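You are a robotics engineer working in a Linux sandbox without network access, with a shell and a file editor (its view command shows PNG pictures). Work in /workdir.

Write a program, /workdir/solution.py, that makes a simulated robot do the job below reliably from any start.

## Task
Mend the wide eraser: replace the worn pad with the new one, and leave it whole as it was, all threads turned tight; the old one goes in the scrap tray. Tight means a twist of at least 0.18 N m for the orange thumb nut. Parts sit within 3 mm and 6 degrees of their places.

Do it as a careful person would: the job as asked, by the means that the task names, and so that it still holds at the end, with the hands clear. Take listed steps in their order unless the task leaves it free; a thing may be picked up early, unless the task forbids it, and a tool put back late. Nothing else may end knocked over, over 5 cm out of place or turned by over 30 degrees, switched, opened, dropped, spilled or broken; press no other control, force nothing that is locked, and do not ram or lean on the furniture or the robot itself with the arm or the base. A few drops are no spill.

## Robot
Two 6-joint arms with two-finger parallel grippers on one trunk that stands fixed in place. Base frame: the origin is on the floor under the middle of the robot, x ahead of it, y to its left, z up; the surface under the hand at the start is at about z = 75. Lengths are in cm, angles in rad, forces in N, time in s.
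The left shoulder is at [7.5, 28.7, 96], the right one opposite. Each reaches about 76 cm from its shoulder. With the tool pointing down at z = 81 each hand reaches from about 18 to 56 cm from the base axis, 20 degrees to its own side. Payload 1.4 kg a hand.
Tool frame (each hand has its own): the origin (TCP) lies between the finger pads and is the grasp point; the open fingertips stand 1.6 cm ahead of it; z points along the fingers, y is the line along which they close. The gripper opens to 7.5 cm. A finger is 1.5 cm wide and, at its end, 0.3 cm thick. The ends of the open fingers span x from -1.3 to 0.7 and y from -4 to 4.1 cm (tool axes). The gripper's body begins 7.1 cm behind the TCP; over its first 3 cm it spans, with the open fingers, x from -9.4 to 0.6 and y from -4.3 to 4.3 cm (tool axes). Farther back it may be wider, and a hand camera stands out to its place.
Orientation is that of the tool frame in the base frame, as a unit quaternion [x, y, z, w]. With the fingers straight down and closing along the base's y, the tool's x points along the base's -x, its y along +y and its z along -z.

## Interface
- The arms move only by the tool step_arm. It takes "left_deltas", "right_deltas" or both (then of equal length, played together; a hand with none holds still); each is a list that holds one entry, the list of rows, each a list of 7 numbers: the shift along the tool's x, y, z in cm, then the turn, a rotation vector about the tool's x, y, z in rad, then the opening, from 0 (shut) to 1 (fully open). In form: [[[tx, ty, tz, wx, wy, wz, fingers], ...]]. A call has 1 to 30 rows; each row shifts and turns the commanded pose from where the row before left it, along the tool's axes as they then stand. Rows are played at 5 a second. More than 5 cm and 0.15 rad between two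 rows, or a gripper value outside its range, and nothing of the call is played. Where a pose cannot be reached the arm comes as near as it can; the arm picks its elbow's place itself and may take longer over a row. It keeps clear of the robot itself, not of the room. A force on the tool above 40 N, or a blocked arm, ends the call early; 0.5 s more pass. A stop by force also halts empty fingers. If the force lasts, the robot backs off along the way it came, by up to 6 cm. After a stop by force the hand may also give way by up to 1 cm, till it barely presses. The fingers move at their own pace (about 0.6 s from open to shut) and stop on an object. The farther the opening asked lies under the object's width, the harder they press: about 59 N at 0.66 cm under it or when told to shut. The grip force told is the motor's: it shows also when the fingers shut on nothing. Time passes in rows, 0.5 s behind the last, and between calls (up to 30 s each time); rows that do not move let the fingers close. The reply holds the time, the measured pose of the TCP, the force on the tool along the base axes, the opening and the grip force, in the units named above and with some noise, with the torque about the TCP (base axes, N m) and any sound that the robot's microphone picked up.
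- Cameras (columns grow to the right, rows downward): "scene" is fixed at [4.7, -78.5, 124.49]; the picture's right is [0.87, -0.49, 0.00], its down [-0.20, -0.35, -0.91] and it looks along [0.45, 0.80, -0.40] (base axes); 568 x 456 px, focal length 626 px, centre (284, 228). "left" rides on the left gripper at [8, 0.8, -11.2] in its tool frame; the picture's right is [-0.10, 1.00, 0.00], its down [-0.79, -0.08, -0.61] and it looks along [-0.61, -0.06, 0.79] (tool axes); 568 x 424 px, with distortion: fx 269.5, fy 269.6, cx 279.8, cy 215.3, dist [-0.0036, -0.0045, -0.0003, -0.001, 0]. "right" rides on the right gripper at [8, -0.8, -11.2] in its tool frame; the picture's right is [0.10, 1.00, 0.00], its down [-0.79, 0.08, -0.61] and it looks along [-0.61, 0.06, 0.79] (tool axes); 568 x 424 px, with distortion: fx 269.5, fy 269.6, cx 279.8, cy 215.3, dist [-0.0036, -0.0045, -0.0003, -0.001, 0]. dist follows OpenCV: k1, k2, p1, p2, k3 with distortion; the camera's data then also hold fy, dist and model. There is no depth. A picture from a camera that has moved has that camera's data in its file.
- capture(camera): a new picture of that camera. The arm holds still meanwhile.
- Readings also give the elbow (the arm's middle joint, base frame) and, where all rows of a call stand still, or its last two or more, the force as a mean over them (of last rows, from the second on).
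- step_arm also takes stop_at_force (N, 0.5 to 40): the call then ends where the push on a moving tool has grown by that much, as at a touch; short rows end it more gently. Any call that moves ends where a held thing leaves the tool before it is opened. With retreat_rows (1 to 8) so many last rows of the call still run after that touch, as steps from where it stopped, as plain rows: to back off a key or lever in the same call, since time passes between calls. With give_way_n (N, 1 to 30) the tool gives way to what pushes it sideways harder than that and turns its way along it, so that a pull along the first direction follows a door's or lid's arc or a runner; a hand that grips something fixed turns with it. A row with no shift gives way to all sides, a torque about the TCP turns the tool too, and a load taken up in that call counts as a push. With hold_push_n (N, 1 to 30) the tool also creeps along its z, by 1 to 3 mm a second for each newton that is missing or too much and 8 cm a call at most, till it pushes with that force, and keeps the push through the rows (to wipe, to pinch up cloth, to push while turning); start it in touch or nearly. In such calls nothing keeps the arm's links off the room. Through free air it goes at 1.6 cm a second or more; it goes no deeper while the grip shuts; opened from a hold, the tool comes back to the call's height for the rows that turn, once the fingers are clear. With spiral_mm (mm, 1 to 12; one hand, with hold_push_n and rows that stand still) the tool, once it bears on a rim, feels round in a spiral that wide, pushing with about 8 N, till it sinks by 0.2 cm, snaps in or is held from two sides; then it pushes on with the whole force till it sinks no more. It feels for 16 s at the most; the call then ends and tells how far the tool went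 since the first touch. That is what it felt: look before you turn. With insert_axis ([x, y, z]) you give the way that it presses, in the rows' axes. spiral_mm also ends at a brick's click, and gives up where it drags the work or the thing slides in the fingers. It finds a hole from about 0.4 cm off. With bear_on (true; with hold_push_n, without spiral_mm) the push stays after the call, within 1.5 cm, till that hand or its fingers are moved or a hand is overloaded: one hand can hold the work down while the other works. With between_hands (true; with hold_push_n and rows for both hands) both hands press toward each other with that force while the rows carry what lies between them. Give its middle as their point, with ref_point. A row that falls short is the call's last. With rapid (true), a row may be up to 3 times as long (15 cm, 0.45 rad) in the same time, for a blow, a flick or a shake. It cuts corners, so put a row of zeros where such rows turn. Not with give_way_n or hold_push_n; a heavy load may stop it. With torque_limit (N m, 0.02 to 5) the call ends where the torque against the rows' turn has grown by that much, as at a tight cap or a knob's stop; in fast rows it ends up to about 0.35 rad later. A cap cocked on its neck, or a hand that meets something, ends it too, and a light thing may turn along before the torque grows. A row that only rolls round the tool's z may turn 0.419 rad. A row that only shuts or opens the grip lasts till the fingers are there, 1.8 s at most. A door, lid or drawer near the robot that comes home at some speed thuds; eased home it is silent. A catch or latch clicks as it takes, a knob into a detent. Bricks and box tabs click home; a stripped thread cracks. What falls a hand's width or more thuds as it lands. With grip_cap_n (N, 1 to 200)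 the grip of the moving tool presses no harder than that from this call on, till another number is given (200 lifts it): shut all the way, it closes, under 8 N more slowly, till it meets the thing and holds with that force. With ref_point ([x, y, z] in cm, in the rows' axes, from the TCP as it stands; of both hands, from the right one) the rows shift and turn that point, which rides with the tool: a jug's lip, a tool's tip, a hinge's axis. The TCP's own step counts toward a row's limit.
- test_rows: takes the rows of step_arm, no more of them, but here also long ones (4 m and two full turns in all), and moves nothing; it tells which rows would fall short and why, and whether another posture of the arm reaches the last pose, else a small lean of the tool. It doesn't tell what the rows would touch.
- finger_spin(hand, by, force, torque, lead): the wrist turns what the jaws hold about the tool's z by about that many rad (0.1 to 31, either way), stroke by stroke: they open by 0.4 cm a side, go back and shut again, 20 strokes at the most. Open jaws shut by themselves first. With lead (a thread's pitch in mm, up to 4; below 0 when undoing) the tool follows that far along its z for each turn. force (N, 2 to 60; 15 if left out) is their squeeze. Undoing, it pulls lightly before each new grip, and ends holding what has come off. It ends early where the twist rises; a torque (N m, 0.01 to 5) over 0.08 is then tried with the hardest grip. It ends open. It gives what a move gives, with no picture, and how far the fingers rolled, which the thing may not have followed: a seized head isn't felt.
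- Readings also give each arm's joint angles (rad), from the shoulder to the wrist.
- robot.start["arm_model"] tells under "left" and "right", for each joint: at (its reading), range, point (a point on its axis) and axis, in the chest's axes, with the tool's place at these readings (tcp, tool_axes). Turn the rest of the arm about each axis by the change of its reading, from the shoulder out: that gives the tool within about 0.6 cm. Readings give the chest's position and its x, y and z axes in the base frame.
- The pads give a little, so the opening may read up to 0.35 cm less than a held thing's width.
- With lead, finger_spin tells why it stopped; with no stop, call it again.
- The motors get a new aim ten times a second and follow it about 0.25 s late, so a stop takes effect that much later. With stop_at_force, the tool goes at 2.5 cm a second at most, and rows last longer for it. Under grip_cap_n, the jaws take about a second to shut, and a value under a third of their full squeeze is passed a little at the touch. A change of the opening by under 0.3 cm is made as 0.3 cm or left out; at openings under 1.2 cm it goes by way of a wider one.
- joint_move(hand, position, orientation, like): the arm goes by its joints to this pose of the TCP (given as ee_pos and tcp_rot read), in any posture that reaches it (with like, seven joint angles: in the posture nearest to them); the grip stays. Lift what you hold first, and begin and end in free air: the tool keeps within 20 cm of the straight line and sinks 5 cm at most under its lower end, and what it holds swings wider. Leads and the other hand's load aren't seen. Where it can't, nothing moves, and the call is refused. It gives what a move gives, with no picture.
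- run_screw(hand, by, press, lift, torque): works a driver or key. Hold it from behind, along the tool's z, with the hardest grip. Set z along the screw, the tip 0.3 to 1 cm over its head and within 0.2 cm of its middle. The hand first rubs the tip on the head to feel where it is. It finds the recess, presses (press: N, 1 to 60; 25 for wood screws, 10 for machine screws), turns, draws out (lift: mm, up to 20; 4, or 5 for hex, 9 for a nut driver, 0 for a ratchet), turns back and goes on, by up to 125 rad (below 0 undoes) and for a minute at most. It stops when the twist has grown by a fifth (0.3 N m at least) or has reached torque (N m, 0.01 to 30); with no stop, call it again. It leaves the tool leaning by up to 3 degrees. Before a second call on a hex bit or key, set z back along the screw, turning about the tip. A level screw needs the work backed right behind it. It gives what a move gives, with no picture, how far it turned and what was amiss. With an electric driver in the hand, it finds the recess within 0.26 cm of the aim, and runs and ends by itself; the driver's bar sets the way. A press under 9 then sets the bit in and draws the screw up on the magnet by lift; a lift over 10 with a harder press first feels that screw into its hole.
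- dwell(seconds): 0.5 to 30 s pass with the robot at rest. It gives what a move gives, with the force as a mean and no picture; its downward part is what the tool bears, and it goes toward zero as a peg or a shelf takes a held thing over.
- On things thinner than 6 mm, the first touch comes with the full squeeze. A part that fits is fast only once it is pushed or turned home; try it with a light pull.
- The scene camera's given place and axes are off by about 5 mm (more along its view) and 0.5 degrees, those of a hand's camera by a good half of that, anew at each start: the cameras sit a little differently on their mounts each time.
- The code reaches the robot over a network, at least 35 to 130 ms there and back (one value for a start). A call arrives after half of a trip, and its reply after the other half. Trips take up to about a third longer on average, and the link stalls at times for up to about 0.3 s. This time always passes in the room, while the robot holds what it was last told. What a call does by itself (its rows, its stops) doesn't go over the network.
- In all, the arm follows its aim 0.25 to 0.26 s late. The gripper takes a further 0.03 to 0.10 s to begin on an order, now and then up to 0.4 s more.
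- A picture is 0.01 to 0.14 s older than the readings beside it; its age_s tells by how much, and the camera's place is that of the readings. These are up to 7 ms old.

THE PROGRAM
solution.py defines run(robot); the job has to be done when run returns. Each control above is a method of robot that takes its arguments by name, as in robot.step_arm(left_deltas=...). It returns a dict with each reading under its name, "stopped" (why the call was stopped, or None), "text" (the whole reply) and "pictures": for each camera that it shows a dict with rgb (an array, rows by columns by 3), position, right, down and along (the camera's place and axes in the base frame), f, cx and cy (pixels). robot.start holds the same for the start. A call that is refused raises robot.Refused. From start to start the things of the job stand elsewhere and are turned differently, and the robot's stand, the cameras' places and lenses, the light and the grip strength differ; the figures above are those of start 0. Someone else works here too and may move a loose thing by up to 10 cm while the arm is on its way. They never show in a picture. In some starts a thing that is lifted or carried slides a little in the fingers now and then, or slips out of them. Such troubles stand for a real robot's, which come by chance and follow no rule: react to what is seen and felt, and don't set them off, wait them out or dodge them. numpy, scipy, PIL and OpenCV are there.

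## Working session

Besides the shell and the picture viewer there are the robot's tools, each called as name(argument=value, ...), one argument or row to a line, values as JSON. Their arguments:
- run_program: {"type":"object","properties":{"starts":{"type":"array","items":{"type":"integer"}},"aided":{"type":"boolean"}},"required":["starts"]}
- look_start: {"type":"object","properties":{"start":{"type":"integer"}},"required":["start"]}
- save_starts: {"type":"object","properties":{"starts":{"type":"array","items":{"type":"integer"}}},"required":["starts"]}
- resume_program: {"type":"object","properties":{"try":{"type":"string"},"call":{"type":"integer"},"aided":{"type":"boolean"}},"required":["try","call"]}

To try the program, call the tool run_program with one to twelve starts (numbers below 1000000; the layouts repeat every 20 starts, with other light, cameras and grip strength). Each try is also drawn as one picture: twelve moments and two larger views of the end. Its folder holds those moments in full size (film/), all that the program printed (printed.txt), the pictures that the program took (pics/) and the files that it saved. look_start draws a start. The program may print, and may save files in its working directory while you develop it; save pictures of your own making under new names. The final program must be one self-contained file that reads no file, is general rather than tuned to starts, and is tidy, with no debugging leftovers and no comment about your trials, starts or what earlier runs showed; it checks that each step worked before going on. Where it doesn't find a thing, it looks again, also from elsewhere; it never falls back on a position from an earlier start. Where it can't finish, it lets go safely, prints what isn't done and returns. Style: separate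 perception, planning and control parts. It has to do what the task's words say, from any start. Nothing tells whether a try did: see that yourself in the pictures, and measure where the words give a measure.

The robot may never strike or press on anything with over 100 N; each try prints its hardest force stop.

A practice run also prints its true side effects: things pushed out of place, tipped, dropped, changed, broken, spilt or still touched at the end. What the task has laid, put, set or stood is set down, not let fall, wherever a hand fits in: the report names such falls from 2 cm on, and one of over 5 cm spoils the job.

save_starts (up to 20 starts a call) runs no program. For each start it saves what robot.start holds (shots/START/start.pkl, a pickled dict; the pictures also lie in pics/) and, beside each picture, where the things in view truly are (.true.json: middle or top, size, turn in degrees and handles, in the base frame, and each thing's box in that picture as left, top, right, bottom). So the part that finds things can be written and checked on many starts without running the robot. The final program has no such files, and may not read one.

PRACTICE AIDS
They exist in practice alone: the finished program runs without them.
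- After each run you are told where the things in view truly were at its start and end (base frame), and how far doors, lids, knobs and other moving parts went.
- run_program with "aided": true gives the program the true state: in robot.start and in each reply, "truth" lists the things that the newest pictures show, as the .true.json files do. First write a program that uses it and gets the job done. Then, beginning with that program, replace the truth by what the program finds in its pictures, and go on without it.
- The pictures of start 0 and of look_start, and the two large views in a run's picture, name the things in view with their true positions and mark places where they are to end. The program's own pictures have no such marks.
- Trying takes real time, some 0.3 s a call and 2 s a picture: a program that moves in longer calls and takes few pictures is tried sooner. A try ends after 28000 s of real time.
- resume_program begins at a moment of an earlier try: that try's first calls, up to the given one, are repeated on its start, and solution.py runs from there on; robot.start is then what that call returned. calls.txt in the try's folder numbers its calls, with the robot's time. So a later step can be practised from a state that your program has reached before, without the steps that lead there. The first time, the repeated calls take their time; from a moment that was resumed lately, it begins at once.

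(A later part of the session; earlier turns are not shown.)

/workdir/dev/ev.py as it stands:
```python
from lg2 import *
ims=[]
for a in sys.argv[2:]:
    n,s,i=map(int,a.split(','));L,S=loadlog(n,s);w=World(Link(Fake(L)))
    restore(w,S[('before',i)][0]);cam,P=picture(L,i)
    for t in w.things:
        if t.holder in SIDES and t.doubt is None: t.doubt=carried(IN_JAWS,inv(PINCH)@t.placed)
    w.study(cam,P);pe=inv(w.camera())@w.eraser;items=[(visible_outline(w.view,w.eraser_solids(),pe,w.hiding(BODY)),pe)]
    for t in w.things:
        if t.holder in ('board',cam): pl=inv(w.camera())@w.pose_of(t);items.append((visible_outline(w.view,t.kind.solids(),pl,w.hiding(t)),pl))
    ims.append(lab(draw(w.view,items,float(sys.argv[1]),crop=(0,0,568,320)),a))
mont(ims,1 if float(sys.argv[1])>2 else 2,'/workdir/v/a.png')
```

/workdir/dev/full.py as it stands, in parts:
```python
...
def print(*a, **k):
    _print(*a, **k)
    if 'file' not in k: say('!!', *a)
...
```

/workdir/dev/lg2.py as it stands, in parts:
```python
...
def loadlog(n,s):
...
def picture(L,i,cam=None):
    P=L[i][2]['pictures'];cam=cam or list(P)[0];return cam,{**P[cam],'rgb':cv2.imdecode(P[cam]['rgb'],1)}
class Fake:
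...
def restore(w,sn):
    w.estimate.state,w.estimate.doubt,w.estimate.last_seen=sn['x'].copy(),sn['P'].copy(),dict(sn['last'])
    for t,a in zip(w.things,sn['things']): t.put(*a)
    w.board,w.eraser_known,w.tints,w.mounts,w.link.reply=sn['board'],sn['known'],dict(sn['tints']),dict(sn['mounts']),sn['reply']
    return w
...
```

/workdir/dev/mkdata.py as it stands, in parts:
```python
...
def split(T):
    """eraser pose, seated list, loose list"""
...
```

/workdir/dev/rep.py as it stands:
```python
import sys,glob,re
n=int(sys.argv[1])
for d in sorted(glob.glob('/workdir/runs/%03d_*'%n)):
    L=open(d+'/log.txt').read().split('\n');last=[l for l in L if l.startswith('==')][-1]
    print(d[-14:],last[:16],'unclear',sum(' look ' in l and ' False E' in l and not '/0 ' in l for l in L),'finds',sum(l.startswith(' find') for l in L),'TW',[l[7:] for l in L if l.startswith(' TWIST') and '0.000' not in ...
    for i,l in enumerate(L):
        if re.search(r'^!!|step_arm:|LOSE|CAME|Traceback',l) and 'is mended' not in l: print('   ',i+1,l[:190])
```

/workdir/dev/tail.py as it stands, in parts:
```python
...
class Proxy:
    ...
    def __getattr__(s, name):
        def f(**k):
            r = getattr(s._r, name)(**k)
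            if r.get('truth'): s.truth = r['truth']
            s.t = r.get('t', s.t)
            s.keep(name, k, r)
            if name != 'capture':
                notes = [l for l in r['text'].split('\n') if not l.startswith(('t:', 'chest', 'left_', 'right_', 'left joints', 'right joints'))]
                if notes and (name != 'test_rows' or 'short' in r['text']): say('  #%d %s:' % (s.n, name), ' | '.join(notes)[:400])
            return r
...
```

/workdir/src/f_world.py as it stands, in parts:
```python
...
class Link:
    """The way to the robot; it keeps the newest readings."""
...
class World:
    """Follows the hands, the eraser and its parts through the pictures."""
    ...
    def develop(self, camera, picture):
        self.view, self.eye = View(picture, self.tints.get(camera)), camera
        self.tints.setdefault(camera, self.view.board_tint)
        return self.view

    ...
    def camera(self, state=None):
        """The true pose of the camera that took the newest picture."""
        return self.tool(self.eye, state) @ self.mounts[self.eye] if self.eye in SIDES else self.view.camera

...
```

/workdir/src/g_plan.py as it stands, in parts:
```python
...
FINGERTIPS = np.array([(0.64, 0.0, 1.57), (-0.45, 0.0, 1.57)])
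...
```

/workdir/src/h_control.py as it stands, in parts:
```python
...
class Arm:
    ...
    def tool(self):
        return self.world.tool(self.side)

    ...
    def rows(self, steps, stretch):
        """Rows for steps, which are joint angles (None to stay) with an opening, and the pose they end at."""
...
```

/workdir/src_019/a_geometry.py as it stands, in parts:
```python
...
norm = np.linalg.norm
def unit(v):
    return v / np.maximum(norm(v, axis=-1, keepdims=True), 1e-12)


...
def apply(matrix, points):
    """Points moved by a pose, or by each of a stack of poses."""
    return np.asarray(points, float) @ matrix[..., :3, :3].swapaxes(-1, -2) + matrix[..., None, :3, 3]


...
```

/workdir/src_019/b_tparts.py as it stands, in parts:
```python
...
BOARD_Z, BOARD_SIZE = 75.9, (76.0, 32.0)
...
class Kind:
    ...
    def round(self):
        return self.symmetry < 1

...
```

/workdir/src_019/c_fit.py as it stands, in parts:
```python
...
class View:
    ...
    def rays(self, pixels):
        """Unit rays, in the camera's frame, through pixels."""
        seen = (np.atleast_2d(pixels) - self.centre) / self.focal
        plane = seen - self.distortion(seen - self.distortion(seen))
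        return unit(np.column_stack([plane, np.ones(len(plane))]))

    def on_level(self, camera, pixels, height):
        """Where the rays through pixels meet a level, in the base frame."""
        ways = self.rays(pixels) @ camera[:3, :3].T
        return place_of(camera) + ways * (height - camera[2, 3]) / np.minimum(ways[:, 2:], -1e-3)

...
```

run_program(
  starts=[20,1,29,30,34,28,31,37],
  aided=true,
)

```text
start 20: the program ran to its end; ended at 1049 s after 660 calls; force stops 0; side effects: none; picture: runs/020_start20/film.png
truly, at the start (base frame, cm): wide eraser body middle [48.4, -2.6, 78.8], turned -91.0 degrees; outer felt pad middle [48.5, 2.1, 79.6], turned -91.0 degrees; new pad middle [39.2, 27.4, 77.4], turned 36.0 degrees; outer felt pad middle [48.3, -7.3, 79.6], turned -91.0 degrees; pad frame middle [48.4, -2.6, 78.9], turned -91.0 degrees; thick brass washer middle [48.5, 7.4, 79.7], turned -91.0 degrees; thick brass washer middle [48.3, -12.6, 79.7], turned -91.0 degrees; orange thumb nut middle [48.5, 7.4, 80.8], turned -91.0 degrees; orange thumb nut middle [48.3, -12.6, 80.8], turned -91.0 degrees; worn pad middle [48.4, -2.6, 79.6], turned -91.0 degrees; scrap tray top [44.2, -29.9, 76.3], turned -85.0 degrees; scrap tray middle [44.2, -29.9, 77.4], turned -85.0 degrees; mending board middle [39.0, -3.2, 75.4], turned -85.0 degrees; eraser leaflet middle [66.3, 18.4, 88.3], turned -85.0 degrees
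truly, at the end (base frame, cm): wide eraser body middle [48.3, -2.8, 78.8], turned -88.0 degrees; outer felt pad middle [48.1, 1.9, 79.6], turned -88.0 degrees; new pad middle [48.2, -2.8, 79.6], turned -87.0 degrees; outer felt pad middle [48.5, -7.5, 79.6], turned -88.0 degrees; pad frame middle [48.3, -2.8, 78.9], turned -88.0 degrees; thick brass washer middle [47.8, 7.2, 79.7], turned 5.0 degrees; thick brass washer middle [48.7, -12.9, 79.7], turned -88.0 degrees; orange thumb nut middle [47.9, 7.2, 80.8], turned -160.0 degrees; orange thumb nut middle [48.7, -12.8, 80.8], turned 147.0 degrees; worn pad middle [44.5, -29.8, 77.8], turned -176.0 degrees; scrap tray top [44.2, -29.8, 76.3], turned -85.0 degrees; scrap tray middle [44.2, -29.8, 77.4], turned -85.0 degrees; small whiteboard middle [54.8, 55.7, 75.4], turned -82.0 degrees
The eraser is mended.

start 1: the program ran to its end; ended at 616 s after 357 calls; force stops 0; side effects: none; picture: runs/020_start1/film.png
truly, at the start (base frame, cm): wide eraser body middle [28.6, -10.1, 78.8], turned -102.0 degrees; outer felt pad middle [29.6, -5.5, 79.6], turned -102.0 degrees; new pad middle [37.0, 8.2, 77.4], turned 112.0 degrees; outer felt pad middle [27.7, -14.7, 79.6], turned -102.0 degrees; pad frame middle [28.6, -10.1, 78.9], turned -102.0 degrees; thick brass washer middle [30.7, -0.3, 79.7], turned -102.0 degrees; thick brass washer middle [26.6, -19.9, 79.7], turned -102.0 degrees; orange thumb nut middle [30.7, -0.3, 80.8], turned -102.0 degrees; orange thumb nut middle [26.6, -19.9, 80.8], turned -102.0 degrees; worn pad middle [28.6, -10.1, 79.6], turned -102.0 degrees; scrap tray top [26.5, -37.0, 76.3], turned -132.0 degrees; scrap tray middle [26.5, -37.0, 77.4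], turned -132.0 degrees; mending board middle [28.4, -17.1, 75.4], turned -125.0 degrees; eraser leaflet middle [63.8, -26.6, 88.3], turned -141.0 degrees; folded paper middle [50.0, -55.2, 75.1], its own corners [[47.0, -48.5, 75.0], [42.8, -54.3, 75.2], [52.7, -61.8, 75.2], [57.1, -55.6, 75.0]], 39% lying open
truly, at the end (base frame, cm): wide eraser body middle [29.3, -10.4, 78.8], turned -101.0 degrees; outer felt pad middle [30.1, -5.8, 79.6], turned -101.0 degrees; new pad middle [29.3, -10.5, 79.6], turned 79.0 degrees; outer felt pad middle [28.4, -15.1, 79.6], turned -101.0 degrees; pad frame middle [29.3, -10.5, 78.9], turned -101.0 degrees; thick brass washer middle [23.1, -4.1, 76.3], turned -72.0 degrees; thick brass washer middle [21.0, -11.8, 76.3], turned -102.0 degrees; orange thumb nut middle [31.1, 6.0, 76.6], turned 160.0 degrees; orange thumb nut middle [32.9, -25.6, 76.6], turned 157.0 degrees; worn pad middle [26.7, -37.0, 77.8], turned 168.0 degrees; scrap tray top [26.5, -37.0, 76.3], turned -132.0 degrees; scrap tray middle [26.5, -37.0, 77.4], turned -132.0 degrees; mending board middle [28.4, -17.1, 75.4], turned -125.0 degrees; folded paper middle [50.0, -55.2, 75.1], its own corners [[47.0, -48.5, 75.0], [42.8, -54.3, 75.2], [52.7, -61.8, 75.2], [57.1, -55.6, 75.0]], 39% lying open
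While trying to put on the first washer: the washer is not where it was.
While trying to put on the first washer: the washer is not where it was.
While trying to put on the first washer: the washer is not where it was.
While trying to put on the first washer: the washer is not where it was.
While trying to put on the first washer: the washer is not where it was.
While trying to put on the first washer: the washer is not where it was.
While trying to put on the first washer: the washer is not where it was.
Not done: put on the first washer; put on the second washer; put on the second nut; tighten the second nut; put on the first nut; tighten the first nut; check the mended eraser

start 29: the program ran to its end; ended at 684 s after 429 calls; force stops 0; side effects: none; picture: runs/020_start29/film.png
truly, at the start (base frame, cm): wide eraser body middle [47.2, -6.1, 78.8], turned -128.0 degrees; outer felt pad middle [50.1, -2.4, 79.6], turned -128.0 degrees; new pad middle [61.8, 19.7, 77.4], turned -87.0 degrees; outer felt pad middle [44.3, -9.8, 79.6], turned -128.0 degrees; pad frame middle [47.2, -6.1, 78.9], turned -128.0 degrees; thick brass washer middle [53.4, 1.8, 79.7], turned -128.0 degrees; thick brass washer middle [41.1, -14.0, 79.7], turned -128.0 degrees; orange thumb nut middle [53.4, 1.8, 80.8], turned -128.0 degrees; orange thumb nut middle [41.1, -14.0, 80.8], turned -128.0 degrees; worn pad middle [47.2, -6.1, 79.6], turned -128.0 degrees; scrap tray top [45.8, -34.3, 76.3], turned -98.0 degrees; scrap tray middle [45.8, -34.3, 77.4], turned -98.0 degrees; mending board middle [46.7, -7.2, 75.4], turned -98.0 degrees
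truly, at the end (base frame, cm): wide eraser body middle [47.1, -5.9, 78.8], turned -127.0 degrees; outer felt pad middle [49.9, -2.1, 79.6], turned -127.0 degrees; new pad middle [61.8, 19.7, 77.4], turned -87.0 degrees; outer felt pad middle [44.3, -9.6, 79.6], turned -127.0 degrees; pad frame middle [41.4, 0.1, 76.3], turned -127.0 degrees; thick brass washer middle [51.3, 12.3, 76.3], turned -127.0 degrees; thick brass washer middle [35.5, -17.7, 76.3], turned -127.0 degrees; orange thumb nut middle [55.3, 8.0, 76.6], turned 128.0 degrees; orange thumb nut middle [39.9, -20.5, 76.6], turned 121.0 degrees; worn pad middle [46.1, -34.2, 77.8], turned 172.0 degrees; scrap tray top [45.8, -34.3, 76.3], turned -98.0 degrees; scrap tray middle [45.8, -34.3, 77.4], turned -98.0 degrees
While trying to seat the new pad: the new pad is not where it was.
While trying to seat the new pad: the new pad is not where it was.
While trying to seat the new pad: the new pad is not where it was.
While trying to seat the new pad: the new pad is not where it was.
While trying to seat the new pad: the new pad is not where it was.
While trying to seat the new pad: the new pad is not where it was.
While trying to seat the new pad: the new pad is not where it was.
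Not done: seat the new pad; check the outer pads; put on the frame; put on the first washer; put on the second washer; put on the second nut; tighten the second nut; put on the first nut; tighten the first nut; check the mended eraser

start 30: the program ran to its end; ended at 1121 s after 722 calls; force stops 0; side effects: none; picture: runs/020_start30/film.png
truly, at the start (base frame, cm): wide eraser body middle [44.7, 8.5, 78.8], turned -54.0 degrees; outer felt pad middle [41.9, 12.3, 79.6], turned -54.0 degrees; new pad middle [35.7, 39.3, 77.4], turned -103.0 degrees; outer felt pad middle [47.5, 4.7, 79.6], turned -54.0 degrees; pad frame middle [44.7, 8.5, 78.9], turned -54.0 degrees; thick brass washer middle [38.7, 16.6, 79.7], turned -54.0 degrees; thick brass washer middle [50.6, 0.5, 79.7], turned -54.0 degrees; orange thumb nut middle [38.7, 16.6, 80.8], turned -54.0 degrees; orange thumb nut middle [50.6, 0.5, 80.8], turned -54.0 degrees; worn pad middle [44.7, 8.5, 79.6], turned -54.0 degrees; scrap tray top [46.1, -15.1, 76.3], turned -85.0 degrees; scrap tray middle [46.1, -15.1, 77.4], turned -85.0 degrees; mending board middle [40.7, 11.6, 75.4], turned -85.0 degrees; eraser leaflet middle [68.0, 23.3, 88.3], turned -85.0 degrees
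truly, at the end (base frame, cm): wide eraser body middle [45.8, 7.3, 78.8], turned -53.0 degrees; outer felt pad middle [43.0, 11.1, 79.6], turned -53.0 degrees; new pad middle [45.8, 7.3, 79.6], turned 127.0 degrees; outer felt pad middle [48.7, 3.5, 79.6], turned -53.0 degrees; pad frame middle [45.9, 7.3, 78.9], turned -53.0 degrees; thick brass washer middle [39.9, 15.3, 79.7], turned -38.0 degrees; thick brass washer middle [51.9, -0.7, 79.7], turned -173.0 degrees; orange thumb nut middle [39.8, 15.3, 80.8], turned -152.0 degrees; orange thumb nut middle [51.8, -0.7, 80.8], turned -168.0 degrees; worn pad middle [46.5, -15.5, 77.8], turned -55.0 degrees; scrap tray top [46.2, -15.2, 76.3], turned -85.0 degrees; scrap tray middle [46.2, -15.2, 77.4], turned -85.0 degrees; mending board middle [40.7, 11.6, 75.4], turned -85.0 degrees
While trying to put the worn pad in the scrap tray: a thing lies elsewhere than was planned for.
The eraser is mended.

start 34: the program ran to its end; ended at 878 s after 548 calls; force stops 0; side effects: none; picture: runs/020_start34/film.png
truly, at the start (base frame, cm): wide eraser body middle [29.2, 5.9, 78.8], turned -103.0 degrees; outer felt pad middle [30.3, 10.5, 79.6], turned -103.0 degrees; new pad middle [40.6, 24.7, 77.4], turned -81.0 degrees; outer felt pad middle [28.2, 1.3, 79.6], turned -103.0 degrees; pad frame middle [29.2, 5.9, 78.9], turned -103.0 degrees; thick brass washer middle [31.5, 15.6, 79.7], turned -103.0 degrees; thick brass washer middle [26.9, -3.8, 79.7], turned -103.0 degrees; orange thumb nut middle [31.5, 15.6, 80.8], turned -103.0 degrees; orange thumb nut middle [26.9, -3.8, 80.8], turned -103.0 degrees; worn pad middle [29.2, 5.9, 79.6], turned -103.0 degrees; scrap tray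 top [31.9, -23.2, 76.3], turned -99.0 degrees; mending board middle [33.0, 3.9, 75.4], turned -99.0 degrees; scrap tray middle [31.9, -23.2, 77.4], turned -99.0 degrees; eraser leaflet middle [64.5, 10.4, 88.3], turned -104.0 degrees
truly, at the end (base frame, cm): wide eraser body middle [28.9, 4.7, 78.8], turned -98.0 degrees; outer felt pad middle [29.5, 9.4, 79.6], turned -98.0 degrees; new pad middle [28.9, 4.7, 79.6], turned -98.0 degrees; outer felt pad middle [28.2, 0.1, 79.6], turned -98.0 degrees; pad frame middle [28.9, 4.7, 78.9], turned -98.0 degrees; thick brass washer middle [30.3, 14.7, 79.7], turned -84.0 degrees; thick brass washer middle [27.5, -5.1, 79.7], turned -82.0 degrees; orange thumb nut middle [30.3, 14.6, 80.8], turned 146.0 degrees; orange thumb nut middle [20.1, -18.2, 76.6], turned 152.0 degrees; worn pad middle [32.2, -22.9, 77.8], turned -158.0 degrees; scrap tray top [31.9, -23.2, 76.3], turned -99.0 degrees; scrap tray middle [31.9, -23.2, 77.4], turned -99.0 degrees; mending board middle [33.0, 3.9, 75.4], turned -99.0 degrees
While trying to put on the first nut: a thing lies elsewhere than was planned for.
While trying to put on the first nut: the nut is not where it was.
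While trying to put on the first nut: the nut is not where it was.
While trying to put on the first nut: the nut is not where it was.
While trying to put on the first nut: the nut is not where it was.
While trying to put on the first nut: the nut is not where it was.
While trying to put on the first nut: the nut is not where it was.
Not done: put on the first nut; tighten the first nut; check the mended eraser

start 28: the program ran to its end; ended at 1205 s after 705 calls; force stops 0; side effects: none; picture: runs/020_start28/film.png
truly, at the start (base frame, cm): wide eraser body middle [48.6, -7.8, 78.8], turned -77.0 degrees; outer felt pad middle [47.5, -3.2, 79.6], turned -77.0 degrees; new pad middle [36.4, 21.0, 77.4], turned -156.0 degrees; outer felt pad middle [49.7, -12.4, 79.6], turned -77.0 degrees; pad frame middle [48.6, -7.8, 78.9], turned -77.0 degrees; thick brass washer middle [46.3, 2.0, 79.7], turned -77.0 degrees; thick brass washer middle [50.9, -17.5, 79.7], turned -77.0 degrees; orange thumb nut middle [46.3, 2.0, 80.8], turned -77.0 degrees; orange thumb nut middle [50.9, -17.5, 80.8], turned -77.0 degrees; worn pad middle [48.6, -7.8, 79.6], turned -77.0 degrees; scrap tray top [44.0, -34.0, 76.3], turned -90.0 degrees; scrap tray middle [44.0, -34.0, 77.4], turned -90.0 degrees; mending board middle [41.0, -6.9, 75.4], turned -90.0 degrees
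truly, at the end (base frame, cm): wide eraser body middle [48.0, -7.2, 78.8], turned -78.0 degrees; outer felt pad middle [47.0, -2.6, 79.6], turned -78.0 degrees; new pad middle [48.0, -7.2, 79.6], turned 102.0 degrees; outer felt pad middle [48.9, -11.7, 79.6], turned -78.0 degrees; pad frame middle [48.0, -7.1, 78.9], turned -78.0 degrees; thick brass washer middle [46.0, 2.7, 79.7], turned -78.0 degrees; thick brass washer middle [50.0, -16.9, 79.7], turned -138.0 degrees; orange thumb nut middle [45.9, 2.6, 80.8], turned 159.0 degrees; orange thumb nut middle [50.0, -16.9, 80.8], turned 131.0 degrees; worn pad middle [44.3, -33.8, 77.8], turned -180.0 degrees; scrap tray top [43.9, -33.9, 76.3], turned -90.0 degrees; scrap tray middle [43.9, -33.9, 77.4], turned -90.0 degrees; mending board middle [41.0, -6.9, 75.4], turned -90.0 degrees
The eraser is mended.

start 31: the program ran to its end; ended at 1264 s after 822 calls; force stops 0; side effects: none; picture: runs/020_start31/film.png
truly, at the start (base frame, cm): wide eraser body middle [51.5, -15.9, 78.8], turned -95.0 degrees; outer felt pad middle [51.9, -11.3, 79.6], turned -95.0 degrees; new pad middle [43.8, 4.0, 77.4], turned -54.0 degrees; outer felt pad middle [51.0, -20.6, 79.6], turned -95.0 degrees; pad frame middle [51.5, -15.9, 78.9], turned -95.0 degrees; thick brass washer middle [52.4, -6.0, 79.7], turned -95.0 degrees; thick brass washer middle [50.5, -25.9, 79.7], turned -95.0 degrees; orange thumb nut middle [52.4, -6.0, 80.8], turned -95.0 degrees; orange thumb nut middle [50.5, -25.9, 80.8], turned -95.0 degrees; worn pad middle [51.5, -15.9, 79.6], turned -95.0 degrees; scrap tray top [40.6, -41.5, 76.3], turned -104.0 degrees; mending board middle [44.0, -14.5, 75.4],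 turned -104.0 degrees; scrap tray middle [40.6, -41.5, 77.4], turned -104.0 degrees
truly, at the end (base frame, cm): wide eraser body middle [51.5, -15.9, 78.8], turned -93.0 degrees; outer felt pad middle [51.6, -11.2, 79.6], turned -92.0 degrees; new pad middle [51.4, -15.9, 79.6], turned -92.0 degrees; outer felt pad middle [51.3, -20.6, 79.6], turned -93.0 degrees; pad frame middle [51.5, -16.0, 78.9], turned -92.0 degrees; thick brass washer middle [51.9, -5.9, 79.7], turned -92.0 degrees; thick brass washer middle [51.1, -25.9, 79.7], turned -32.0 degrees; orange thumb nut middle [51.9, -5.9, 80.8], turned 154.0 degrees; orange thumb nut middle [51.0, -25.9, 80.8], turned 140.0 degrees; worn pad middle [40.8, -41.7, 77.8], turned -44.0 degrees; scrap tray top [40.6, -41.5, 76.3], turned -104.0 degrees; scrap tray middle [40.6, -41.5, 77.4], turned -104.0 degrees; mending board middle [44.0, -14.5, 75.4], turned -104.0 degrees
The eraser is mended.

start 37: the program ran to its end; ended at 988 s after 650 calls; force stops 1, the hardest at 45 N; side effects: none; picture: runs/020_start37/film.png
truly, at the start (base frame, cm): wide eraser body middle [39.9, 11.5, 78.8], turned -46.0 degrees; outer felt pad middle [36.6, 14.9, 79.6], turned -46.0 degrees; new pad middle [36.3, 29.7, 77.4], turned 123.0 degrees; outer felt pad middle [43.1, 8.1, 79.6], turned -46.0 degrees; pad frame middle [39.9, 11.5, 78.9], turned -46.0 degrees; thick brass washer middle [32.9, 18.7, 79.7], turned -46.0 degrees; thick brass washer middle [46.8, 4.3, 79.7], turned -46.0 degrees; orange thumb nut middle [32.9, 18.7, 80.8], turned -46.0 degrees; orange thumb nut middle [46.8, 4.3, 80.8], turned -46.0 degrees; worn pad middle [39.9, 11.5, 79.6], turned -46.0 degrees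; scrap tray top [50.2, -14.2, 76.3], turned -75.0 degrees; mending board middle [40.5, 11.2, 75.4], turned -75.0 degrees; scrap tray middle [50.2, -14.2, 77.4], turned -75.0 degrees; eraser leaflet middle [67.4, 33.1, 88.3], turned -83.0 degrees
truly, at the end (base frame, cm): wide eraser body middle [40.1, 10.3, 78.8], turned -50.0 degrees; outer felt pad middle [37.1, 13.9, 79.6], turned -50.0 degrees; new pad middle [40.1, 10.3, 79.6], turned 131.0 degrees; outer felt pad middle [43.2, 6.7, 79.6], turned -49.0 degrees; pad frame middle [40.1, 10.4, 78.9], turned -49.0 degrees; thick brass washer middle [33.6, 17.9, 79.7], turned -49.0 degrees; thick brass washer middle [46.7, 2.7, 79.7], turned -34.0 degrees; orange thumb nut middle [33.6, 17.9, 80.8], turned -157.0 degrees; orange thumb nut middle [46.6, 2.7, 80.8], turned 176.0 degrees; worn pad middle [50.5, -14.1, 77.8], turned 14.0 degrees; scrap tray top [50.2, -14.2, 76.3], turned -75.0 degrees; mending board middle [40.5, 11.2, 75.4], turned -75.0 degrees; scrap tray middle [50.2, -14.2, 77.4], turned -75.0 degrees; small whiteboard middle [45.7, 68.3, 75.4], turned -72.0 degrees
While trying to put on the first nut: the left hand was stopped: stopped in row 2 (left hand): the force on the tool passed its limit at 45 N (the readings are from after the stop); the commanded pose is now the measured one.
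The eraser is mended.
```

```bash
cd /workdir/dev; ./py rep.py 20 | awk '!s[$2$3$4$5$6$7$8$9]++' | cut -c1-200 | grep -v "^ .*LOSE"; for s in 1 29 34; do f=../runs/020_start$s/log.txt; n=$(grep -n LOSE $f | head -1 | cut -d: -f1); sed -n "$((n-7)),$((n+6))p" $f | cut -c1-190; echo; done
```

```text
uns/020_start1 == #356 t610 tak unclear 0 finds 8 TW []
    218 !! While trying to put on the first washer: the washer is not where it was.
    281 !! Not done: put on the first washer; put on the second washer; put on the second nut; tighten the second nut; put on the first nut; tighten the first nut; check the mended eraser
ns/020_start20 == #659 t1044 ta unclear 5 finds 2 TW ['0.276', '0.304']
ns/020_start28 == #704 t1200 ta unclear 4 finds 2 TW ['0.300', '0.305']
ns/020_start29 == #429 t684 tak unclear 1 finds 8 TW []
    200 !! While trying to seat the new pad: the new pad is not where it was.
    285 !! Not done: seat the new pad; check the outer pads; put on the frame; put on the first washer; put on the second washer; put on the second nut; tighten the second nut; put on the first nut;
ns/020_start30 == #722 t1121 ta unclear 3 finds 2 TW ['0.279', '0.295']
    176 !! While trying to put the worn pad in the scrap tray: a thing lies elsewhere than was planned for.
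ns/020_start31 == #821 t1259 ta unclear 1 finds 2 TW ['0.282', '0.295']
ns/020_start34 == #548 t878 tak unclear 1 finds 7 TW ['0.271']
    423 !! Not done: put on the first nut; tighten the first nut; check the mended eraser
ns/020_start37 == #650 t988 tak unclear 5 finds 2 TW ['0.291', '0.304']
    395   #505 step_arm: stops so far: 1, the hardest at 45 N | stopped in row 2 (left hand): the force on the tool passed its limit at 45 N (the readings are from after the stop); the commanded pos
    398   #508 step_arm: stops so far: 1, the hardest at 45 N
    401   #510 step_arm: stops so far: 1, the hardest at 45 N
    402   #511 step_arm: stops so far: 1, the hardest at 45 N
    403   #512 step_arm: stops so far: 1, the hardest at 45 N
    404   #513 step_arm: stops so far: 1, the hardest at 45 N
    407   #515 step_arm: stops so far: 1, the hardest at 45 N
    408   #516 step_arm: stops so far: 1, the hardest at 45 N
    409   #517 step_arm: stops so far: 1, the hardest at 45 N
    410   #518 step_arm: stops so far: 1, the hardest at 45 N
    413   #520 step_arm: stops so far: 1, the hardest at 45 N
    414   #521 step_arm: stops so far: 1, the hardest at 45 N
    415   #522 step_arm: stops so far: 1, the hardest at 45 N
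    416   #523 step_arm: stops so far: 1, the hardest at 45 N
    419   #525 step_arm: stops so far: 1, the hardest at 45 N
    422   #527 step_arm: stops so far: 1, the hardest at 45 N
    427   #529 step_arm: stops so far: 1, the hardest at 45 N
    430   #531 step_arm: stops so far: 1, the hardest at 45 N
    431   #532 step_arm: stops so far: 1, the hardest at 45 N
    432   #533 step_arm: stops so far: 1, the hardest at 45 N
    433   #534 step_arm: stops so far: 1, the hardest at 45 N
    436   #536 step_arm: stops so far: 1, the hardest at 45 N
    437   #537 step_arm: stops so far: 1, the hardest at 45 N
    440   #539 step_arm: stops so far: 1, the hardest at 45 N
    443   #541 step_arm: stops so far: 1, the hardest at 45 N
    446   #543 step_arm: stops so far: 1, the hardest at 45 N
    448   #544 step_arm: stops so far: 1, the hardest at 45 N
    452   #546 step_arm: stops so far: 1, the hardest at 45 N
    453   #547 step_arm: stops so far: 1, the hardest at 45 N
    459   #551 step_arm: stops so far: 1, the hardest at 45 N
    461   #553 step_arm: stops so far: 1, the hardest at 45 N
    463   #555 step_arm: stops so far: 1, the hardest at 45 N
    466   #559 step_arm: stops so far: 1, the hardest at 45 N
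    467   #560 step_arm: stops so far: 1, the hardest at 45 N
    469   #562 step_arm: stops so far: 1, the hardest at 45 N
    471   #564 step_arm: stops so far: 1, the hardest at 45 N
    472   #565 step_arm: stops so far: 1, the hardest at 45 N
    474   #567 step_arm: stops so far: 1, the hardest at 45 N
    475   #568 step_arm: stops so far: 1, the hardest at 45 N
    477   #570 step_arm: stops so far: 1, the hardest at 45 N
    478   #571 step_arm: stops so far: 1, the hardest at 45 N
    480   #573 step_arm: stops so far: 1, the hardest at 45 N
    481   #574 step_arm: stops so far: 1, the hardest at 45 N
    483   #576 step_arm: stops so far: 1, the hardest at 45 N
    484   #577 step_arm: stops so far: 1, the hardest at 45 N
    486   #579 step_arm: stops so far: 1, the hardest at 45 N
    487   #580 step_arm: stops so far: 1, the hardest at 45 N
    489   #582 step_arm: stops so far: 1, the hardest at 45 N
    490   #583 step_arm: stops so far: 1, the hardest at 45 N
    492   #585 step_arm: stops so far: 1, the hardest at 45 N
    493   #586 step_arm: stops so far: 1, the hardest at 45 N
    495   #588 step_arm: stops so far: 1, the hardest at 45 N
    496   #589 step_arm: stops so far: 1, the hardest at 45 N
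    497   #590 step_arm: stops so far: 1, the hardest at 45 N
    499   #591 step_arm: stops so far: 1, the hardest at 45 N
    501   #592 step_arm: stops so far: 1, the hardest at 45 N
    503   #593 step_arm: stops so far: 1, the hardest at 45 N
    505   #594 step_arm: stops so far: 1, the hardest at 45 N
    507   #595 step_arm: stops so far: 1, the hardest at 45 N
    509   #596 step_arm: stops so far: 1, the hardest at 45 N
    511   #597 step_arm: stops so far: 1, the hardest at 45 N
    513   #598 step_arm: stops so far: 1, the hardest at 45 N
    515   #599 step_arm: stops so far: 1, the hardest at 45 N
    517   #600 step_arm: stops so far: 1, the hardest at 45 N
    519   #601 step_arm: stops so far: 1, the hardest at 45 N
    521   #602 step_arm: stops so far: 1, the hardest at 45 N
    523   #603 step_arm: stops so far: 1, the hardest at 45 N
    525   #604 step_arm: stops so far: 1, the hardest at 45 N
    527   #605 step_arm: stops so far: 1, the hardest at 45 N
    529   #606 step_arm: stops so far: 1, the hardest at 45 N
    531   #607 step_arm: stops so far: 1, the hardest at 45 N
    533   #608 step_arm: stops so far: 1, the hardest at 45 N
    535   #609 step_arm: stops so far: 1, the hardest at 45 N
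    538   #610 step_arm: stops so far: 1, the hardest at 45 N
    539   #611 step_arm: stops so far: 1, the hardest at 45 N
    541   #613 step_arm: stops so far: 1, the hardest at 45 N
    542   #614 step_arm: stops so far: 1, the hardest at 45 N
    543   #615 step_arm: stops so far: 1, the hardest at 45 N
    545   #616 step_arm: stops so far: 1, the hardest at 45 N
    547   #617 step_arm: stops so far: 1, the hardest at 45 N
    549   #618 step_arm: stops so far: 1, the hardest at 45 N
    551   #619 step_arm: stops so far: 1, the hardest at 45 N
    553   #620 step_arm: stops so far: 1, the hardest at 45 N
    555   #621 step_arm: stops so far: 1, the hardest at 45 N
    557   #622 step_arm: stops so far: 1, the hardest at 45 N
    559   #623 step_arm: stops so far: 1, the hardest at 45 N
    561   #624 step_arm: stops so far: 1, the hardest at 45 N
    563   #625 step_arm: stops so far: 1, the hardest at 45 N
    565   #626 step_arm: stops so far: 1, the hardest at 45 N
    567   #627 step_arm: stops so far: 1, the hardest at 45 N
    569   #628 step_arm: stops so far: 1, the hardest at 45 N
    572   #630 step_arm: stops so far: 1, the hardest at 45 N
    575   #632 step_arm: stops so far: 1, the hardest at 45 N
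    578   #634 step_arm: stops so far: 1, the hardest at 45 N
    581   #636 step_arm: stops so far: 1, the hardest at 45 N
    584   #638 step_arm: stops so far: 1, the hardest at 45 N
    588   #640 step_arm: stops so far: 1, the hardest at 45 N
    589   #641 step_arm: stops so far: 1, the hardest at 45 N
    590   #642 step_arm: stops so far: 1, the hardest at 45 N
    594   #645 step_arm: stops so far: 1, the hardest at 45 N
    602   #648 step_arm: stops so far: 1, the hardest at 45 N
    606   #650 step_arm: stops so far: 1, the hardest at 45 N
   offset frame 0.52/183 [ 0.06  0.01 -0.16 -0.01 -0.01 -0.  ] true [29.2, -10.5] yaw -101.0 tilt 0 z 2.6 rel [-0.1  -0.02]
== #275 t503 put on the first washer
 pick washer right tilt 0.00 hd 0.32 goal [ 26.88 -19.92  79.3 ]
  #279 t509 look right True E 28.92 -10.11 78.3 true ([29.2, -10.4], -101.0) 0.54/240 0.55/244 cpu 1.1
   follow washer True 0.54/240 0.55/244 0.84/74 | board est [ 20.72 -11.37] rel [-2.9   7.78  0.  ] yaw -0.7 tilt 0.0 true [21.0, -11.8] yaw -102.0 tilt 0 z 0.0 rel [-2.94  7.78]
  #284 t517 look right True E 28.91 -10.10 78.3 true ([29.2, -10.4], -101.0) 0.40/142 0.39/145 0.13/66 0.21/58 0.19/69 cpu 1.7
   follow washer False 0.22/66 0.32/36 0.22/67 | board est [ 20.72 -11.37] rel [-2.9   7.76  0.  ] yaw -0.7 tilt 0.0 true [21.0, -11.8] yaw -102.0 tilt 0 z 0.0 rel [-2.94  7.78]
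   LOSE washer board est [ 20.72 -11.37] rel [-2.9   7.76  0.  ] yaw -0.7 tilt 0.0 true [21.0, -11.8] yaw -102.0 tilt 0 z 0.0 rel [-2.94  7.78]
!! While trying to put on the first washer: the washer is not where it was.
 find washer
  #287 t522 look right True E 28.92 -10.11 78.3 true ([29.2, -10.4], -101.0) 0.64/477 cpu 0.1
   follow washer True 0.78/76 0.29/66 0.29/66 | board est [ 20.73 -11.36] rel [-2.89  7.77  0.  ] yaw -78.3 tilt 0.0 true [21.0, -11.8] yaw -102.0 tilt 0 z 0.0 rel [-2.94  7.78]
 pick washer right tilt 0.00 hd 0.58 goal [ 26.9 -19.9  79.3]
  #291 t525 look right True E 28.93 -10.11 78.3 true ([29.2, -10.4], -101.0) 0.57/230 cpu 0.3

 put board est [ 46.09 -34.5 ] rel [-23.54 -16.14   0.4 ] yaw -61.3 tilt 0.0 true [46.1, -34.2] yaw 172.0 tilt 0 z 0.4 rel [-23.2  -16.23]
== #318 t526 seat the new pad
 pick new pad left tilt 0.48 hd -0.46 goal [40.78 12.7  75.9 ]
  #323 t535 look left False E 47.13 -5.97 53.5 true ([47.1, -5.9], -127.0) 0.00/0 cpu 0.1
   follow new pad True 0.00/0 0.61/99 | board est [61.66 19.68] rel [29.26  3.61  0.  ] yaw 39.7 tilt 0.0 true [61.8, 19.7] yaw -87.0 tilt 0 z 0.0 rel [29.29  3.67]
  #327 t541 look left False E 47.14 -5.98 53.5 true ([47.1, -5.9], -127.0) 0.00/0 cpu 0.1
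   follow new pad False 0.16/110 0.15/97 0.14/90 | board est [61.66 19.68] rel [29.26  3.61  0.  ] yaw 39.7 tilt 0.0 true [61.8, 19.7] yaw -87.0 tilt 0 z 0.0 rel [29.29  3.67]
   LOSE new pad board est [61.66 19.68] rel [29.26  3.61  0.  ] yaw 39.7 tilt 0.0 true [61.8, 19.7] yaw -87.0 tilt 0 z 0.0 rel [29.29  3.67]
!! While trying to seat the new pad: the new pad is not where it was.
 find new pad
  #330 t544 look left True E 47.13 -6.01 53.4 true ([47.1, -5.9], -127.0) 0.75/46 cpu 0.1
   follow new pad False 0.42/128 0.59/128 0.24/128 | None est [61.66 19.68] rel [29.29  3.64  0.  ] yaw 39.7 tilt 0.0 true [61.8, 19.7] yaw -87.0 tilt 0 z 0.0 rel [29.29  3.67]
  #333 t548 look left True E 47.11 -6.00 53.5 true ([47.1, -5.9], -127.0) 0.70/431 cpu 0.1
   follow new pad True 0.61/123 0.66/46 0.68/41 | board est [61.62 19.65] rel [29.26  3.57  0.  ] yaw 39.7 tilt 0.0 true [61.8, 19.7] yaw -87.0 tilt 0 z 0.0 rel [29.29  3.67]

   follow nut True 0.91/81 0.90/81 0.91/81 | board est [ 19.52 -18.32] rel [-24.2    5.51   0.  ] yaw -2.8 tilt 0.0 true [20.1, -18.2] yaw 152.0 tilt 0 z 0.0 rel [-23.9    5.53]
  #498 t777 look left True E 28.66 4.76 81.2 true ([28.9, 4.7], -98.0) 0.60/213 0.05/81 0.91/81 0.90/81 0.91/81 cpu 0.4
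   follow nut True 0.90/81 0.91/81 0.90/81 | board est [ 19.52 -18.3 ] rel [-24.18   5.5    0.  ] yaw -2.8 tilt 0.0 true [20.1, -18.2] yaw 152.0 tilt 0 z 0.0 rel [-23.9    5.53]
!! While trying to put on the first nut: a thing lies elsewhere than was planned for.
 pick nut left tilt 0.00 hd -0.94 goal [27.13 -5.12 80.1 ]
  #502 t782 look left True E 28.68 4.76 81.3 true ([28.9, 4.7], -98.0) 0.64/309 cpu 0.1
   follow nut False 0.64/309 0.16/81 | board est [ 19.52 -18.3 ] rel [-24.18   5.58   0.  ] yaw -2.9 tilt 0.0 true [20.1, -18.2] yaw 152.0 tilt 0 z 0.0 rel [-23.9    5.53]
   LOSE nut board est [ 19.52 -18.3 ] rel [-24.18   5.58   0.  ] yaw -2.9 tilt 0.0 true [20.1, -18.2] yaw 152.0 tilt 0 z 0.0 rel [-23.9    5.53]
!! While trying to put on the first nut: the nut is not where it was.
 find nut
  #506 t791 look right True E 28.64 4.77 81.3 true ([28.9, 4.7], -98.0) 0.76/345 cpu 0.1
   follow nut True 0.89/82 0.89/82 0.89/82 | board est [ 19.58 -18.18] rel [-24.06   5.48   0.  ] yaw -81.2 tilt 0.0 true [20.1, -18.2] yaw 152.0 tilt 0 z 0.0 rel [-23.9    5.53]
 pick nut left tilt 0.00 hd -0.94 goal [27.12 -5.11 80.1 ]
  #511 t800 look left True E 28.60 4.75 81.3 true ([28.9, 4.7], -98.0) 0.67/306 cpu 0.1
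```

```bash
cd /workdir/dev && sed -i "s/('t:', 'chest',/('t:', 'stops so', 'chest',/" tail.py && cat > u4.py <<'E'
from lg2 import *
n,s,a,b=map(int,sys.argv[1:5]);L,S=loadlog(n,s)
for i in range(a,b+1):
    r=L[i][2]
    if L[i][0]=='step_arm':
        k=[k for k in L[i][1] if k.endswith('deltas')][0];h=k.split('_')[0];rows=np.array(L[i][1][k][0])
        print(i,h[0],len(rows),r[h+'_ee_pos'],np.round(np.delete(r[h+'_joint angles'],2),2),'o',r[h+'_opening'],'F',r[h+'_wrist_force'],'sum',rows[:,:3].sum(0).round(2))
E
./py u4.py 20 1 277 284; ./py u4.py 20 29 320 327; ./py u4.py 20 34 488 502; ./py u4.py 20 37 498 508; sed -n 385,397p ../runs/020_start37/log.txt | cut -c1-170; ./py ev.py 1 20,1,279 20,1,284 20,29,323 20,29,327 20,34,498 20,34,502
```

```text
278 r 16 [20.6, -11.13, 82.46] [0.8  0.19 2.28 0.65 1.53 0.5 ] o 4.35 F [-0.8, 0.0, 0.6] sum [5.76 5.23 2.46]
280 r 10 [20.75, -10.92, 78.05] [0.8  0.32 2.34 0.45 1.53 0.5 ] o 4.35 F [-0.2, 0.0, 3.6] sum [ 0.01 -0.07  4.72]
281 r 5 [20.77, -10.87, 77.86] [0.8  0.33 2.34 0.44 1.54 0.51] o 4.35 F [0.3, 0.3, 6.6] sum [0.18 0.04 0.35]
282 r 5 [20.77, -10.88, 77.76] [0.8  0.33 2.34 0.44 1.54 0.51] o 4.35 F [0.0, 0.2, 8.4] sum [0.2  0.02 0.2 ]
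283 r 5 [20.75, -10.9, 77.72] [0.8  0.34 2.34 0.44 1.54 0.51] o 4.35 F [-1.1, -1.2, 7.9] sum [0.13 0.02 0.07]
322 l 20 [61.94, 19.27, 83.9] [0.22 0.99 0.96 0.69 1.74 0.28] o 5.92 F [-0.5, -0.1, -0.2] sum [-27.31 -29.19  23.43]
324 l 10 [61.84, 19.21, 79.36] [0.22 1.03 1.06 0.54 1.74 0.28] o 5.92 F [0.4, 0.0, 0.5] sum [ 2.47 -0.01  3.9 ]
325 l 5 [61.7, 19.34, 78.88] [0.22 1.04 1.06 0.54 1.74 0.28] o 5.92 F [0.1, 0.2, -1.1] sum [0.07 0.04 0.05]
326 l 5 [61.9, 19.28, 79.19] [0.22 1.04 1.05 0.54 1.74 0.28] o 5.92 F [2.3, -0.5, -0.4] sum [-0.11 -0.03 -0.13]
489 l 1 [30.85, 14.6, 82.09] [ 0.65  0.41  2.    0.75  1.6  -0.52] o 2.46 F [2.4, 0.8, 20.2] sum [ 0.02 -0.1   0.  ]
491 l 5 [30.95, 14.74, 82.18] [ 0.65  0.41  2.    0.75  1.61 -0.52] o 2.46 F [0.4, 0.5, -1.2] sum [-0.08  1.18 -3.25]
492 l 1 [30.93, 14.74, 82.19] [ 0.65  0.41  2.    0.75  1.61 -0.52] o 4.37 F [-0.2, 0.2, -1.0] sum [0. 0. 0.]
493 l 4 [30.78, 14.9, 86.37] [ 0.65  0.33  1.92  0.92  1.61 -0.52] o 4.37 F [-0.4, 0.8, -0.7] sum [ 0.25  0.13 -4.29]
497 l 14 [26.42, -9.86, 82.61] [1.11 1.02 0.91 1.22 1.62 0.04] o 4.67 F [-1.1, 3.3, -0.9] sum [-20.22 -14.88   2.99]
501 l 19 [20.51, -18.18, 82.14] [1.21 1.13 0.71 1.31 1.62 1.45] o 4.67 F [0.2, -1.6, 0.1] sum [ 1.65 -9.37 -0.4 ]
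498 l 5 [29.09, 21.77, 78.37] [ 0.36  0.35  2.27  0.5   1.55 -0.19] o 4.7 F [-0.4, 1.1, 23.0] sum [0.23 0.09 0.53]
500 l 5 [29.06, 21.75, 78.32] [ 0.36  0.36  2.27  0.51  1.55 -0.19] o 4.7 F [-0.5, 1.8, 26.9] sum [0.27 0.03 0.6 ]
501 l 5 [28.8, 21.86, 78.08] [ 0.37  0.36  2.27  0.5   1.55 -0.19] o 4.7 F [-0.1, 1.9, 31.0] sum [0.25 0.07 0.53]
502 l 5 [28.79, 21.86, 78.03] [ 0.37  0.36  2.28  0.5   1.56 -0.19] o 4.7 F [-2.1, 2.3, 34.6] sum [0.02 0.11 0.34]
503 l 5 [28.71, 21.91, 77.97] [ 0.37  0.37  2.28  0.5   1.56 -0.19] o 4.7 F [-1.8, 1.9, 37.7] sum [0.01 0.11 0.3 ]
505 l 5 [28.49, 21.79, 78.47] [ 0.37  0.35  2.27  0.53  1.55 -0.19] o 4.7 F [0.6, 0.1, 1.1] sum [0.51 0.05 0.32]
508 l 10 [28.48, 22.26, 81.63] [ 0.37  0.23  2.26  0.63  1.58 -0.19] o 4.7 F [-1.2, 0.4, -1.0] sum [ 0.44  0.15 -3.67]
  #490 t758 look left True E 38.59 11.12 -47.3 true ([39.0, 11.1], -48.0) 0.76/451 cpu 0.1
   offset nut 0.81/88 [-0.01  0.    0.01 -0.   -0.    0.  ] true [45.7, 3.7] yaw 178.0 tilt 0 z 4.2 rel [9.98 0.03]
== #490 t758 put on the first nut
 pick nut left tilt 0.00 hd -0.30 goal [31.81 18.47 80.1 ]
  #494 t764 look left True E 38.56 11.21 -47.3 true ([39.0, 11.1], -48.0) 0.85/160 cpu 0.1
   follow nut True 0.85/160 0.91/81 | board est [28.13 22.28] rel [-15.2   -0.15   0.  ] yaw 3.0 tilt 0.0 true [28.7, 22.2] yaw -147.0 tilt 0 z 0.0 rel [-15.14  -0.23]
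  #499 t771 look left True E 38.51 11.20 -47.2 true ([39.0, 11.1], -48.0) 0.67/74 cpu 0.1
   follow nut True 0.67/74 0.92/81 | board est [28.13 22.29] rel [-15.2  -0.1   0. ] yaw 3.0 tilt 0.0 true [28.7, 22.2] yaw -147.0 tilt 0 z 0.0 rel [-15.14  -0.23]
  #504 t778 look left False E 38.52 11.20 -47.2 true ([39.1, 11.0], -48.0) 0.14/59 0.16/193 0.15/191 0.24/153 0.12/170 cpu 2.0
   follow nut True 0.13/81 0.10/193 0.84/81 | board est [27.62 22.54] rel [-15.78  -0.32   0.  ] yaw 3.0 tilt 0.0 true [28.7, 22.2] yaw -147.0 tilt 0 z 0.0 rel [-15.28  -
  #505 step_arm: stops so far: 1, the hardest at 45 N | stopped in row 2 (left hand): the force on the tool passed its limit at 45 N (the readings are from after the stop
!! While trying to put on the first nut: the left hand was stopped: stopped in row 2 (left hand): the force on the tool passed its limit at 45 N (the readings are from af
 pick nut left tilt 0.00 hd -0.30 goal [31.78 18.52 80.1 ]
```

View /workdir/v/a.png

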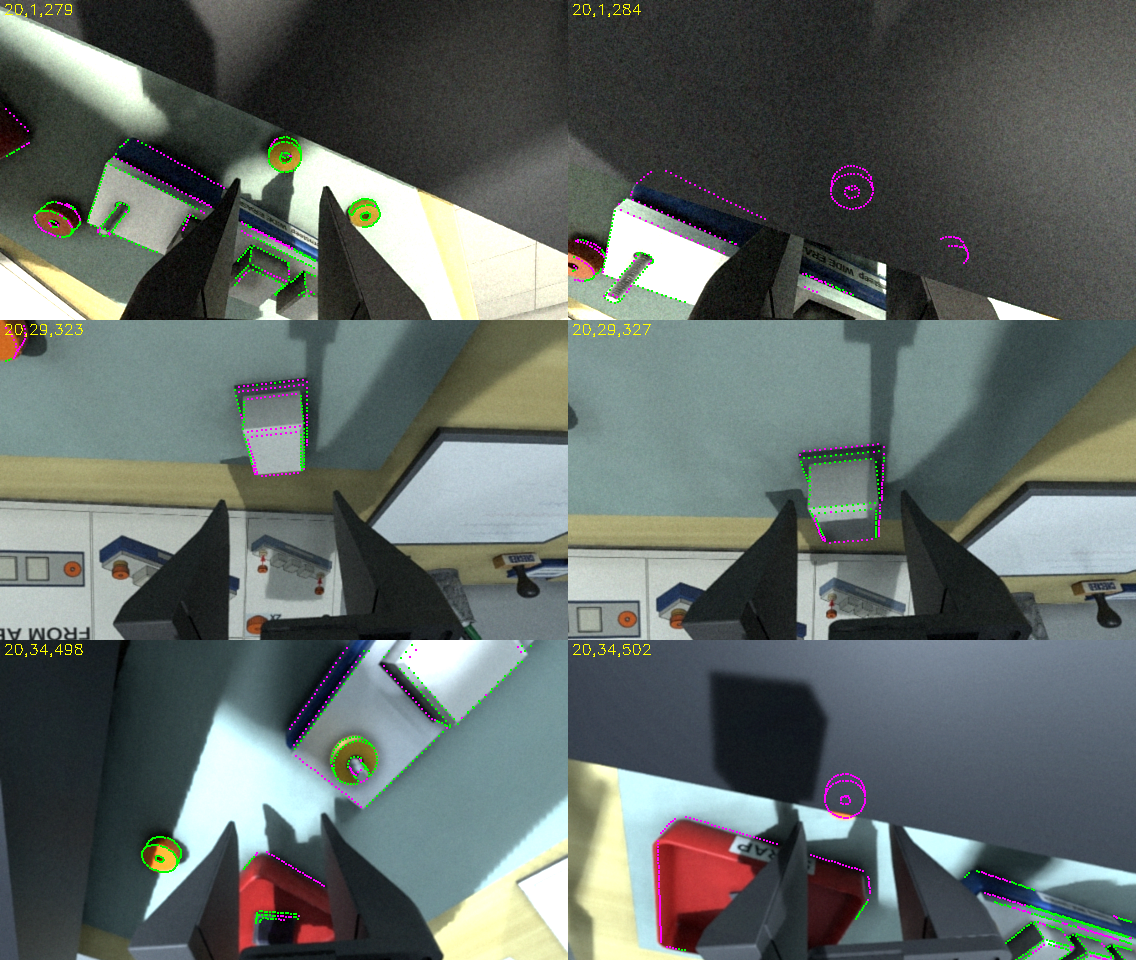

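```bash
cd /workdir/dev && cat > u5.py <<'E'
from lg2 import *
A=[];B=[]
for s,obs in ((1,[(279,(0,8)),(279,(415,188)),(284,(230,237)),(284,(420,296))]),(34,[(502,(50,128)),(502,(400,197)),(502,(565,228))])):
    L,S=loadlog(20,s);w=World(Link(Fake(L)))
    for i,p in obs:
        restore(w,S[('after',i)][0]);w.develop(*picture(L,i));c=w.camera();d=c[:3,:3]@w.view.rays(p)[0];n=unit(np.array([d[2],-d[0]]));A.append(n);B.append(n@c[[0,2],3]);print(i,w.view.on_level(c,p,85.8),w.view.on_level(c,p,85))
    if s==1:
        restore(w,S[('after',279)][0])
        for i in range(280,284): w.link.reply=L[i][2];print('tip',apply(w.tool('right'),FINGERTIPS)[:,2]-BOARD_Z)
        restore(w,S[('after',284)][0]);print('tip',apply(w.tool('right'),FINGERTIPS)[:,2]-BOARD_Z)
print(np.linalg.lstsq(np.array(A),np.array(B),rcond=None)[0])
for s in (20,1,29,30,34,28,31,37):
    L,S=loadlog(20,s);F=[];n5=0
    for i,(k,a,r) in enumerate(L):
        if k!='step_arm': continue
        key=[k for k in a if k.endswith('deltas')][0];h=key.split('_')[0];rows=np.array(a[key][0])
        if len(rows)>=5 and abs(norm(rows[-3,3:6])/max(norm(rows[-1,3:6]),1e-9)-3.2)<.1: F.append([*r[h+'_wrist_force'],i]);n5+=len(rows)==5
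    F=np.array(F);print(s,len(F),n5,'Fz',np.percentile(F[:,2],[1,10,50,90,97]).round(1),'Fxy',np.percentile(norm(F[:,:2],axis=1),[50,90,99]).round(1),[(int(i),z) for z,i in F[F[:,2]>5][:,2:].tolist()][:14])
E
./py u5.py
```

```text
279 [[ 16.01 -20.22  85.8 ]] [[ 16.28 -20.84  85.  ]]
279 [[16.08 -9.05 85.8 ]] [[16.36 -8.42 85.  ]]
284 [[ 16.19 -14.11  85.8 ]] [[ 16.96 -14.01  85.  ]]
284 [[ 16.2  -10.99  85.8 ]] [[16.97 -9.91 85.  ]]
tip [0.53 0.54]
tip [0.34 0.35]
tip [0.24 0.25]
tip [0.21 0.22]
tip [0.31 0.32]
502 [[ 15.93 -25.48  85.8 ]] [[ 16.36 -26.08  85.  ]]
502 [[ 15.93 -14.87  85.8 ]] [[ 16.36 -14.32  85.  ]]
502 [[15.85 -8.17 85.8 ]] [[16.28 -6.89 85.  ]]
[15.86 86.07]
20 203 93 Fz [-2.  -0.9  0.   0.9  2.5] Fxy [1.6 4.3 5.9] [(336, 5.8)]
1 121 33 Fz [-1.9 -0.7  0.   5.9  7.4] Fxy [0.9 2.1 3.2] [(281, 6.6), (282, 8.4), (283, 7.9), (293, 5.3), (294, 6.0), (295, 7.1), (306, 5.4), (307, 7.2), (317, 5.3), (318, 6.5), (319, 8.7), (329, 5.5), (330, 5.9), (331, 7.6)]
29 161 52 Fz [-1.9 -0.9 -0.1  0.6  0.9] Fxy [1.8 5.2 7.4] []
30 223 96 Fz [-1.9 -0.8  0.1  1.1 18.7] Fxy [1.4 4.3 6.8] [(575, 5.2), (576, 8.4), (577, 11.2), (578, 14.7), (580, 17.4), (581, 21.1), (582, 24.3), (583, 25.6), (585, 27.7), (586, 29.3), (587, 30.5), (588, 30.6)]
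34 171 52 Fz [-1.6 -0.9 -0.1  0.8  2.9] Fxy [0.9 2.2 4.9] [(349, 5.4), (353, 6.1), (354, 7.4)]
28 213 100 Fz [-2.  -1.1 -0.2  0.5  0.9] Fxy [1.4 4.3 6. ] []
31 294 173 Fz [-1.7 -0.8 -0.1  0.6  1. ] Fxy [1.9 5.5 7.1] []
37 184 70 Fz [-1.4 -0.8 -0.1  5.8 26. ] Fxy [1.2 3.9 6.1] [(495, 6.2), (496, 13.4), (497, 17.4), (498, 23.0), (500, 26.9), (501, 31.0), (502, 34.6), (503, 37.7), (511, 8.6), (512, 11.5), (513, 13.6), (515, 17.1), (516, 19.9), (517, 21.4)]
```

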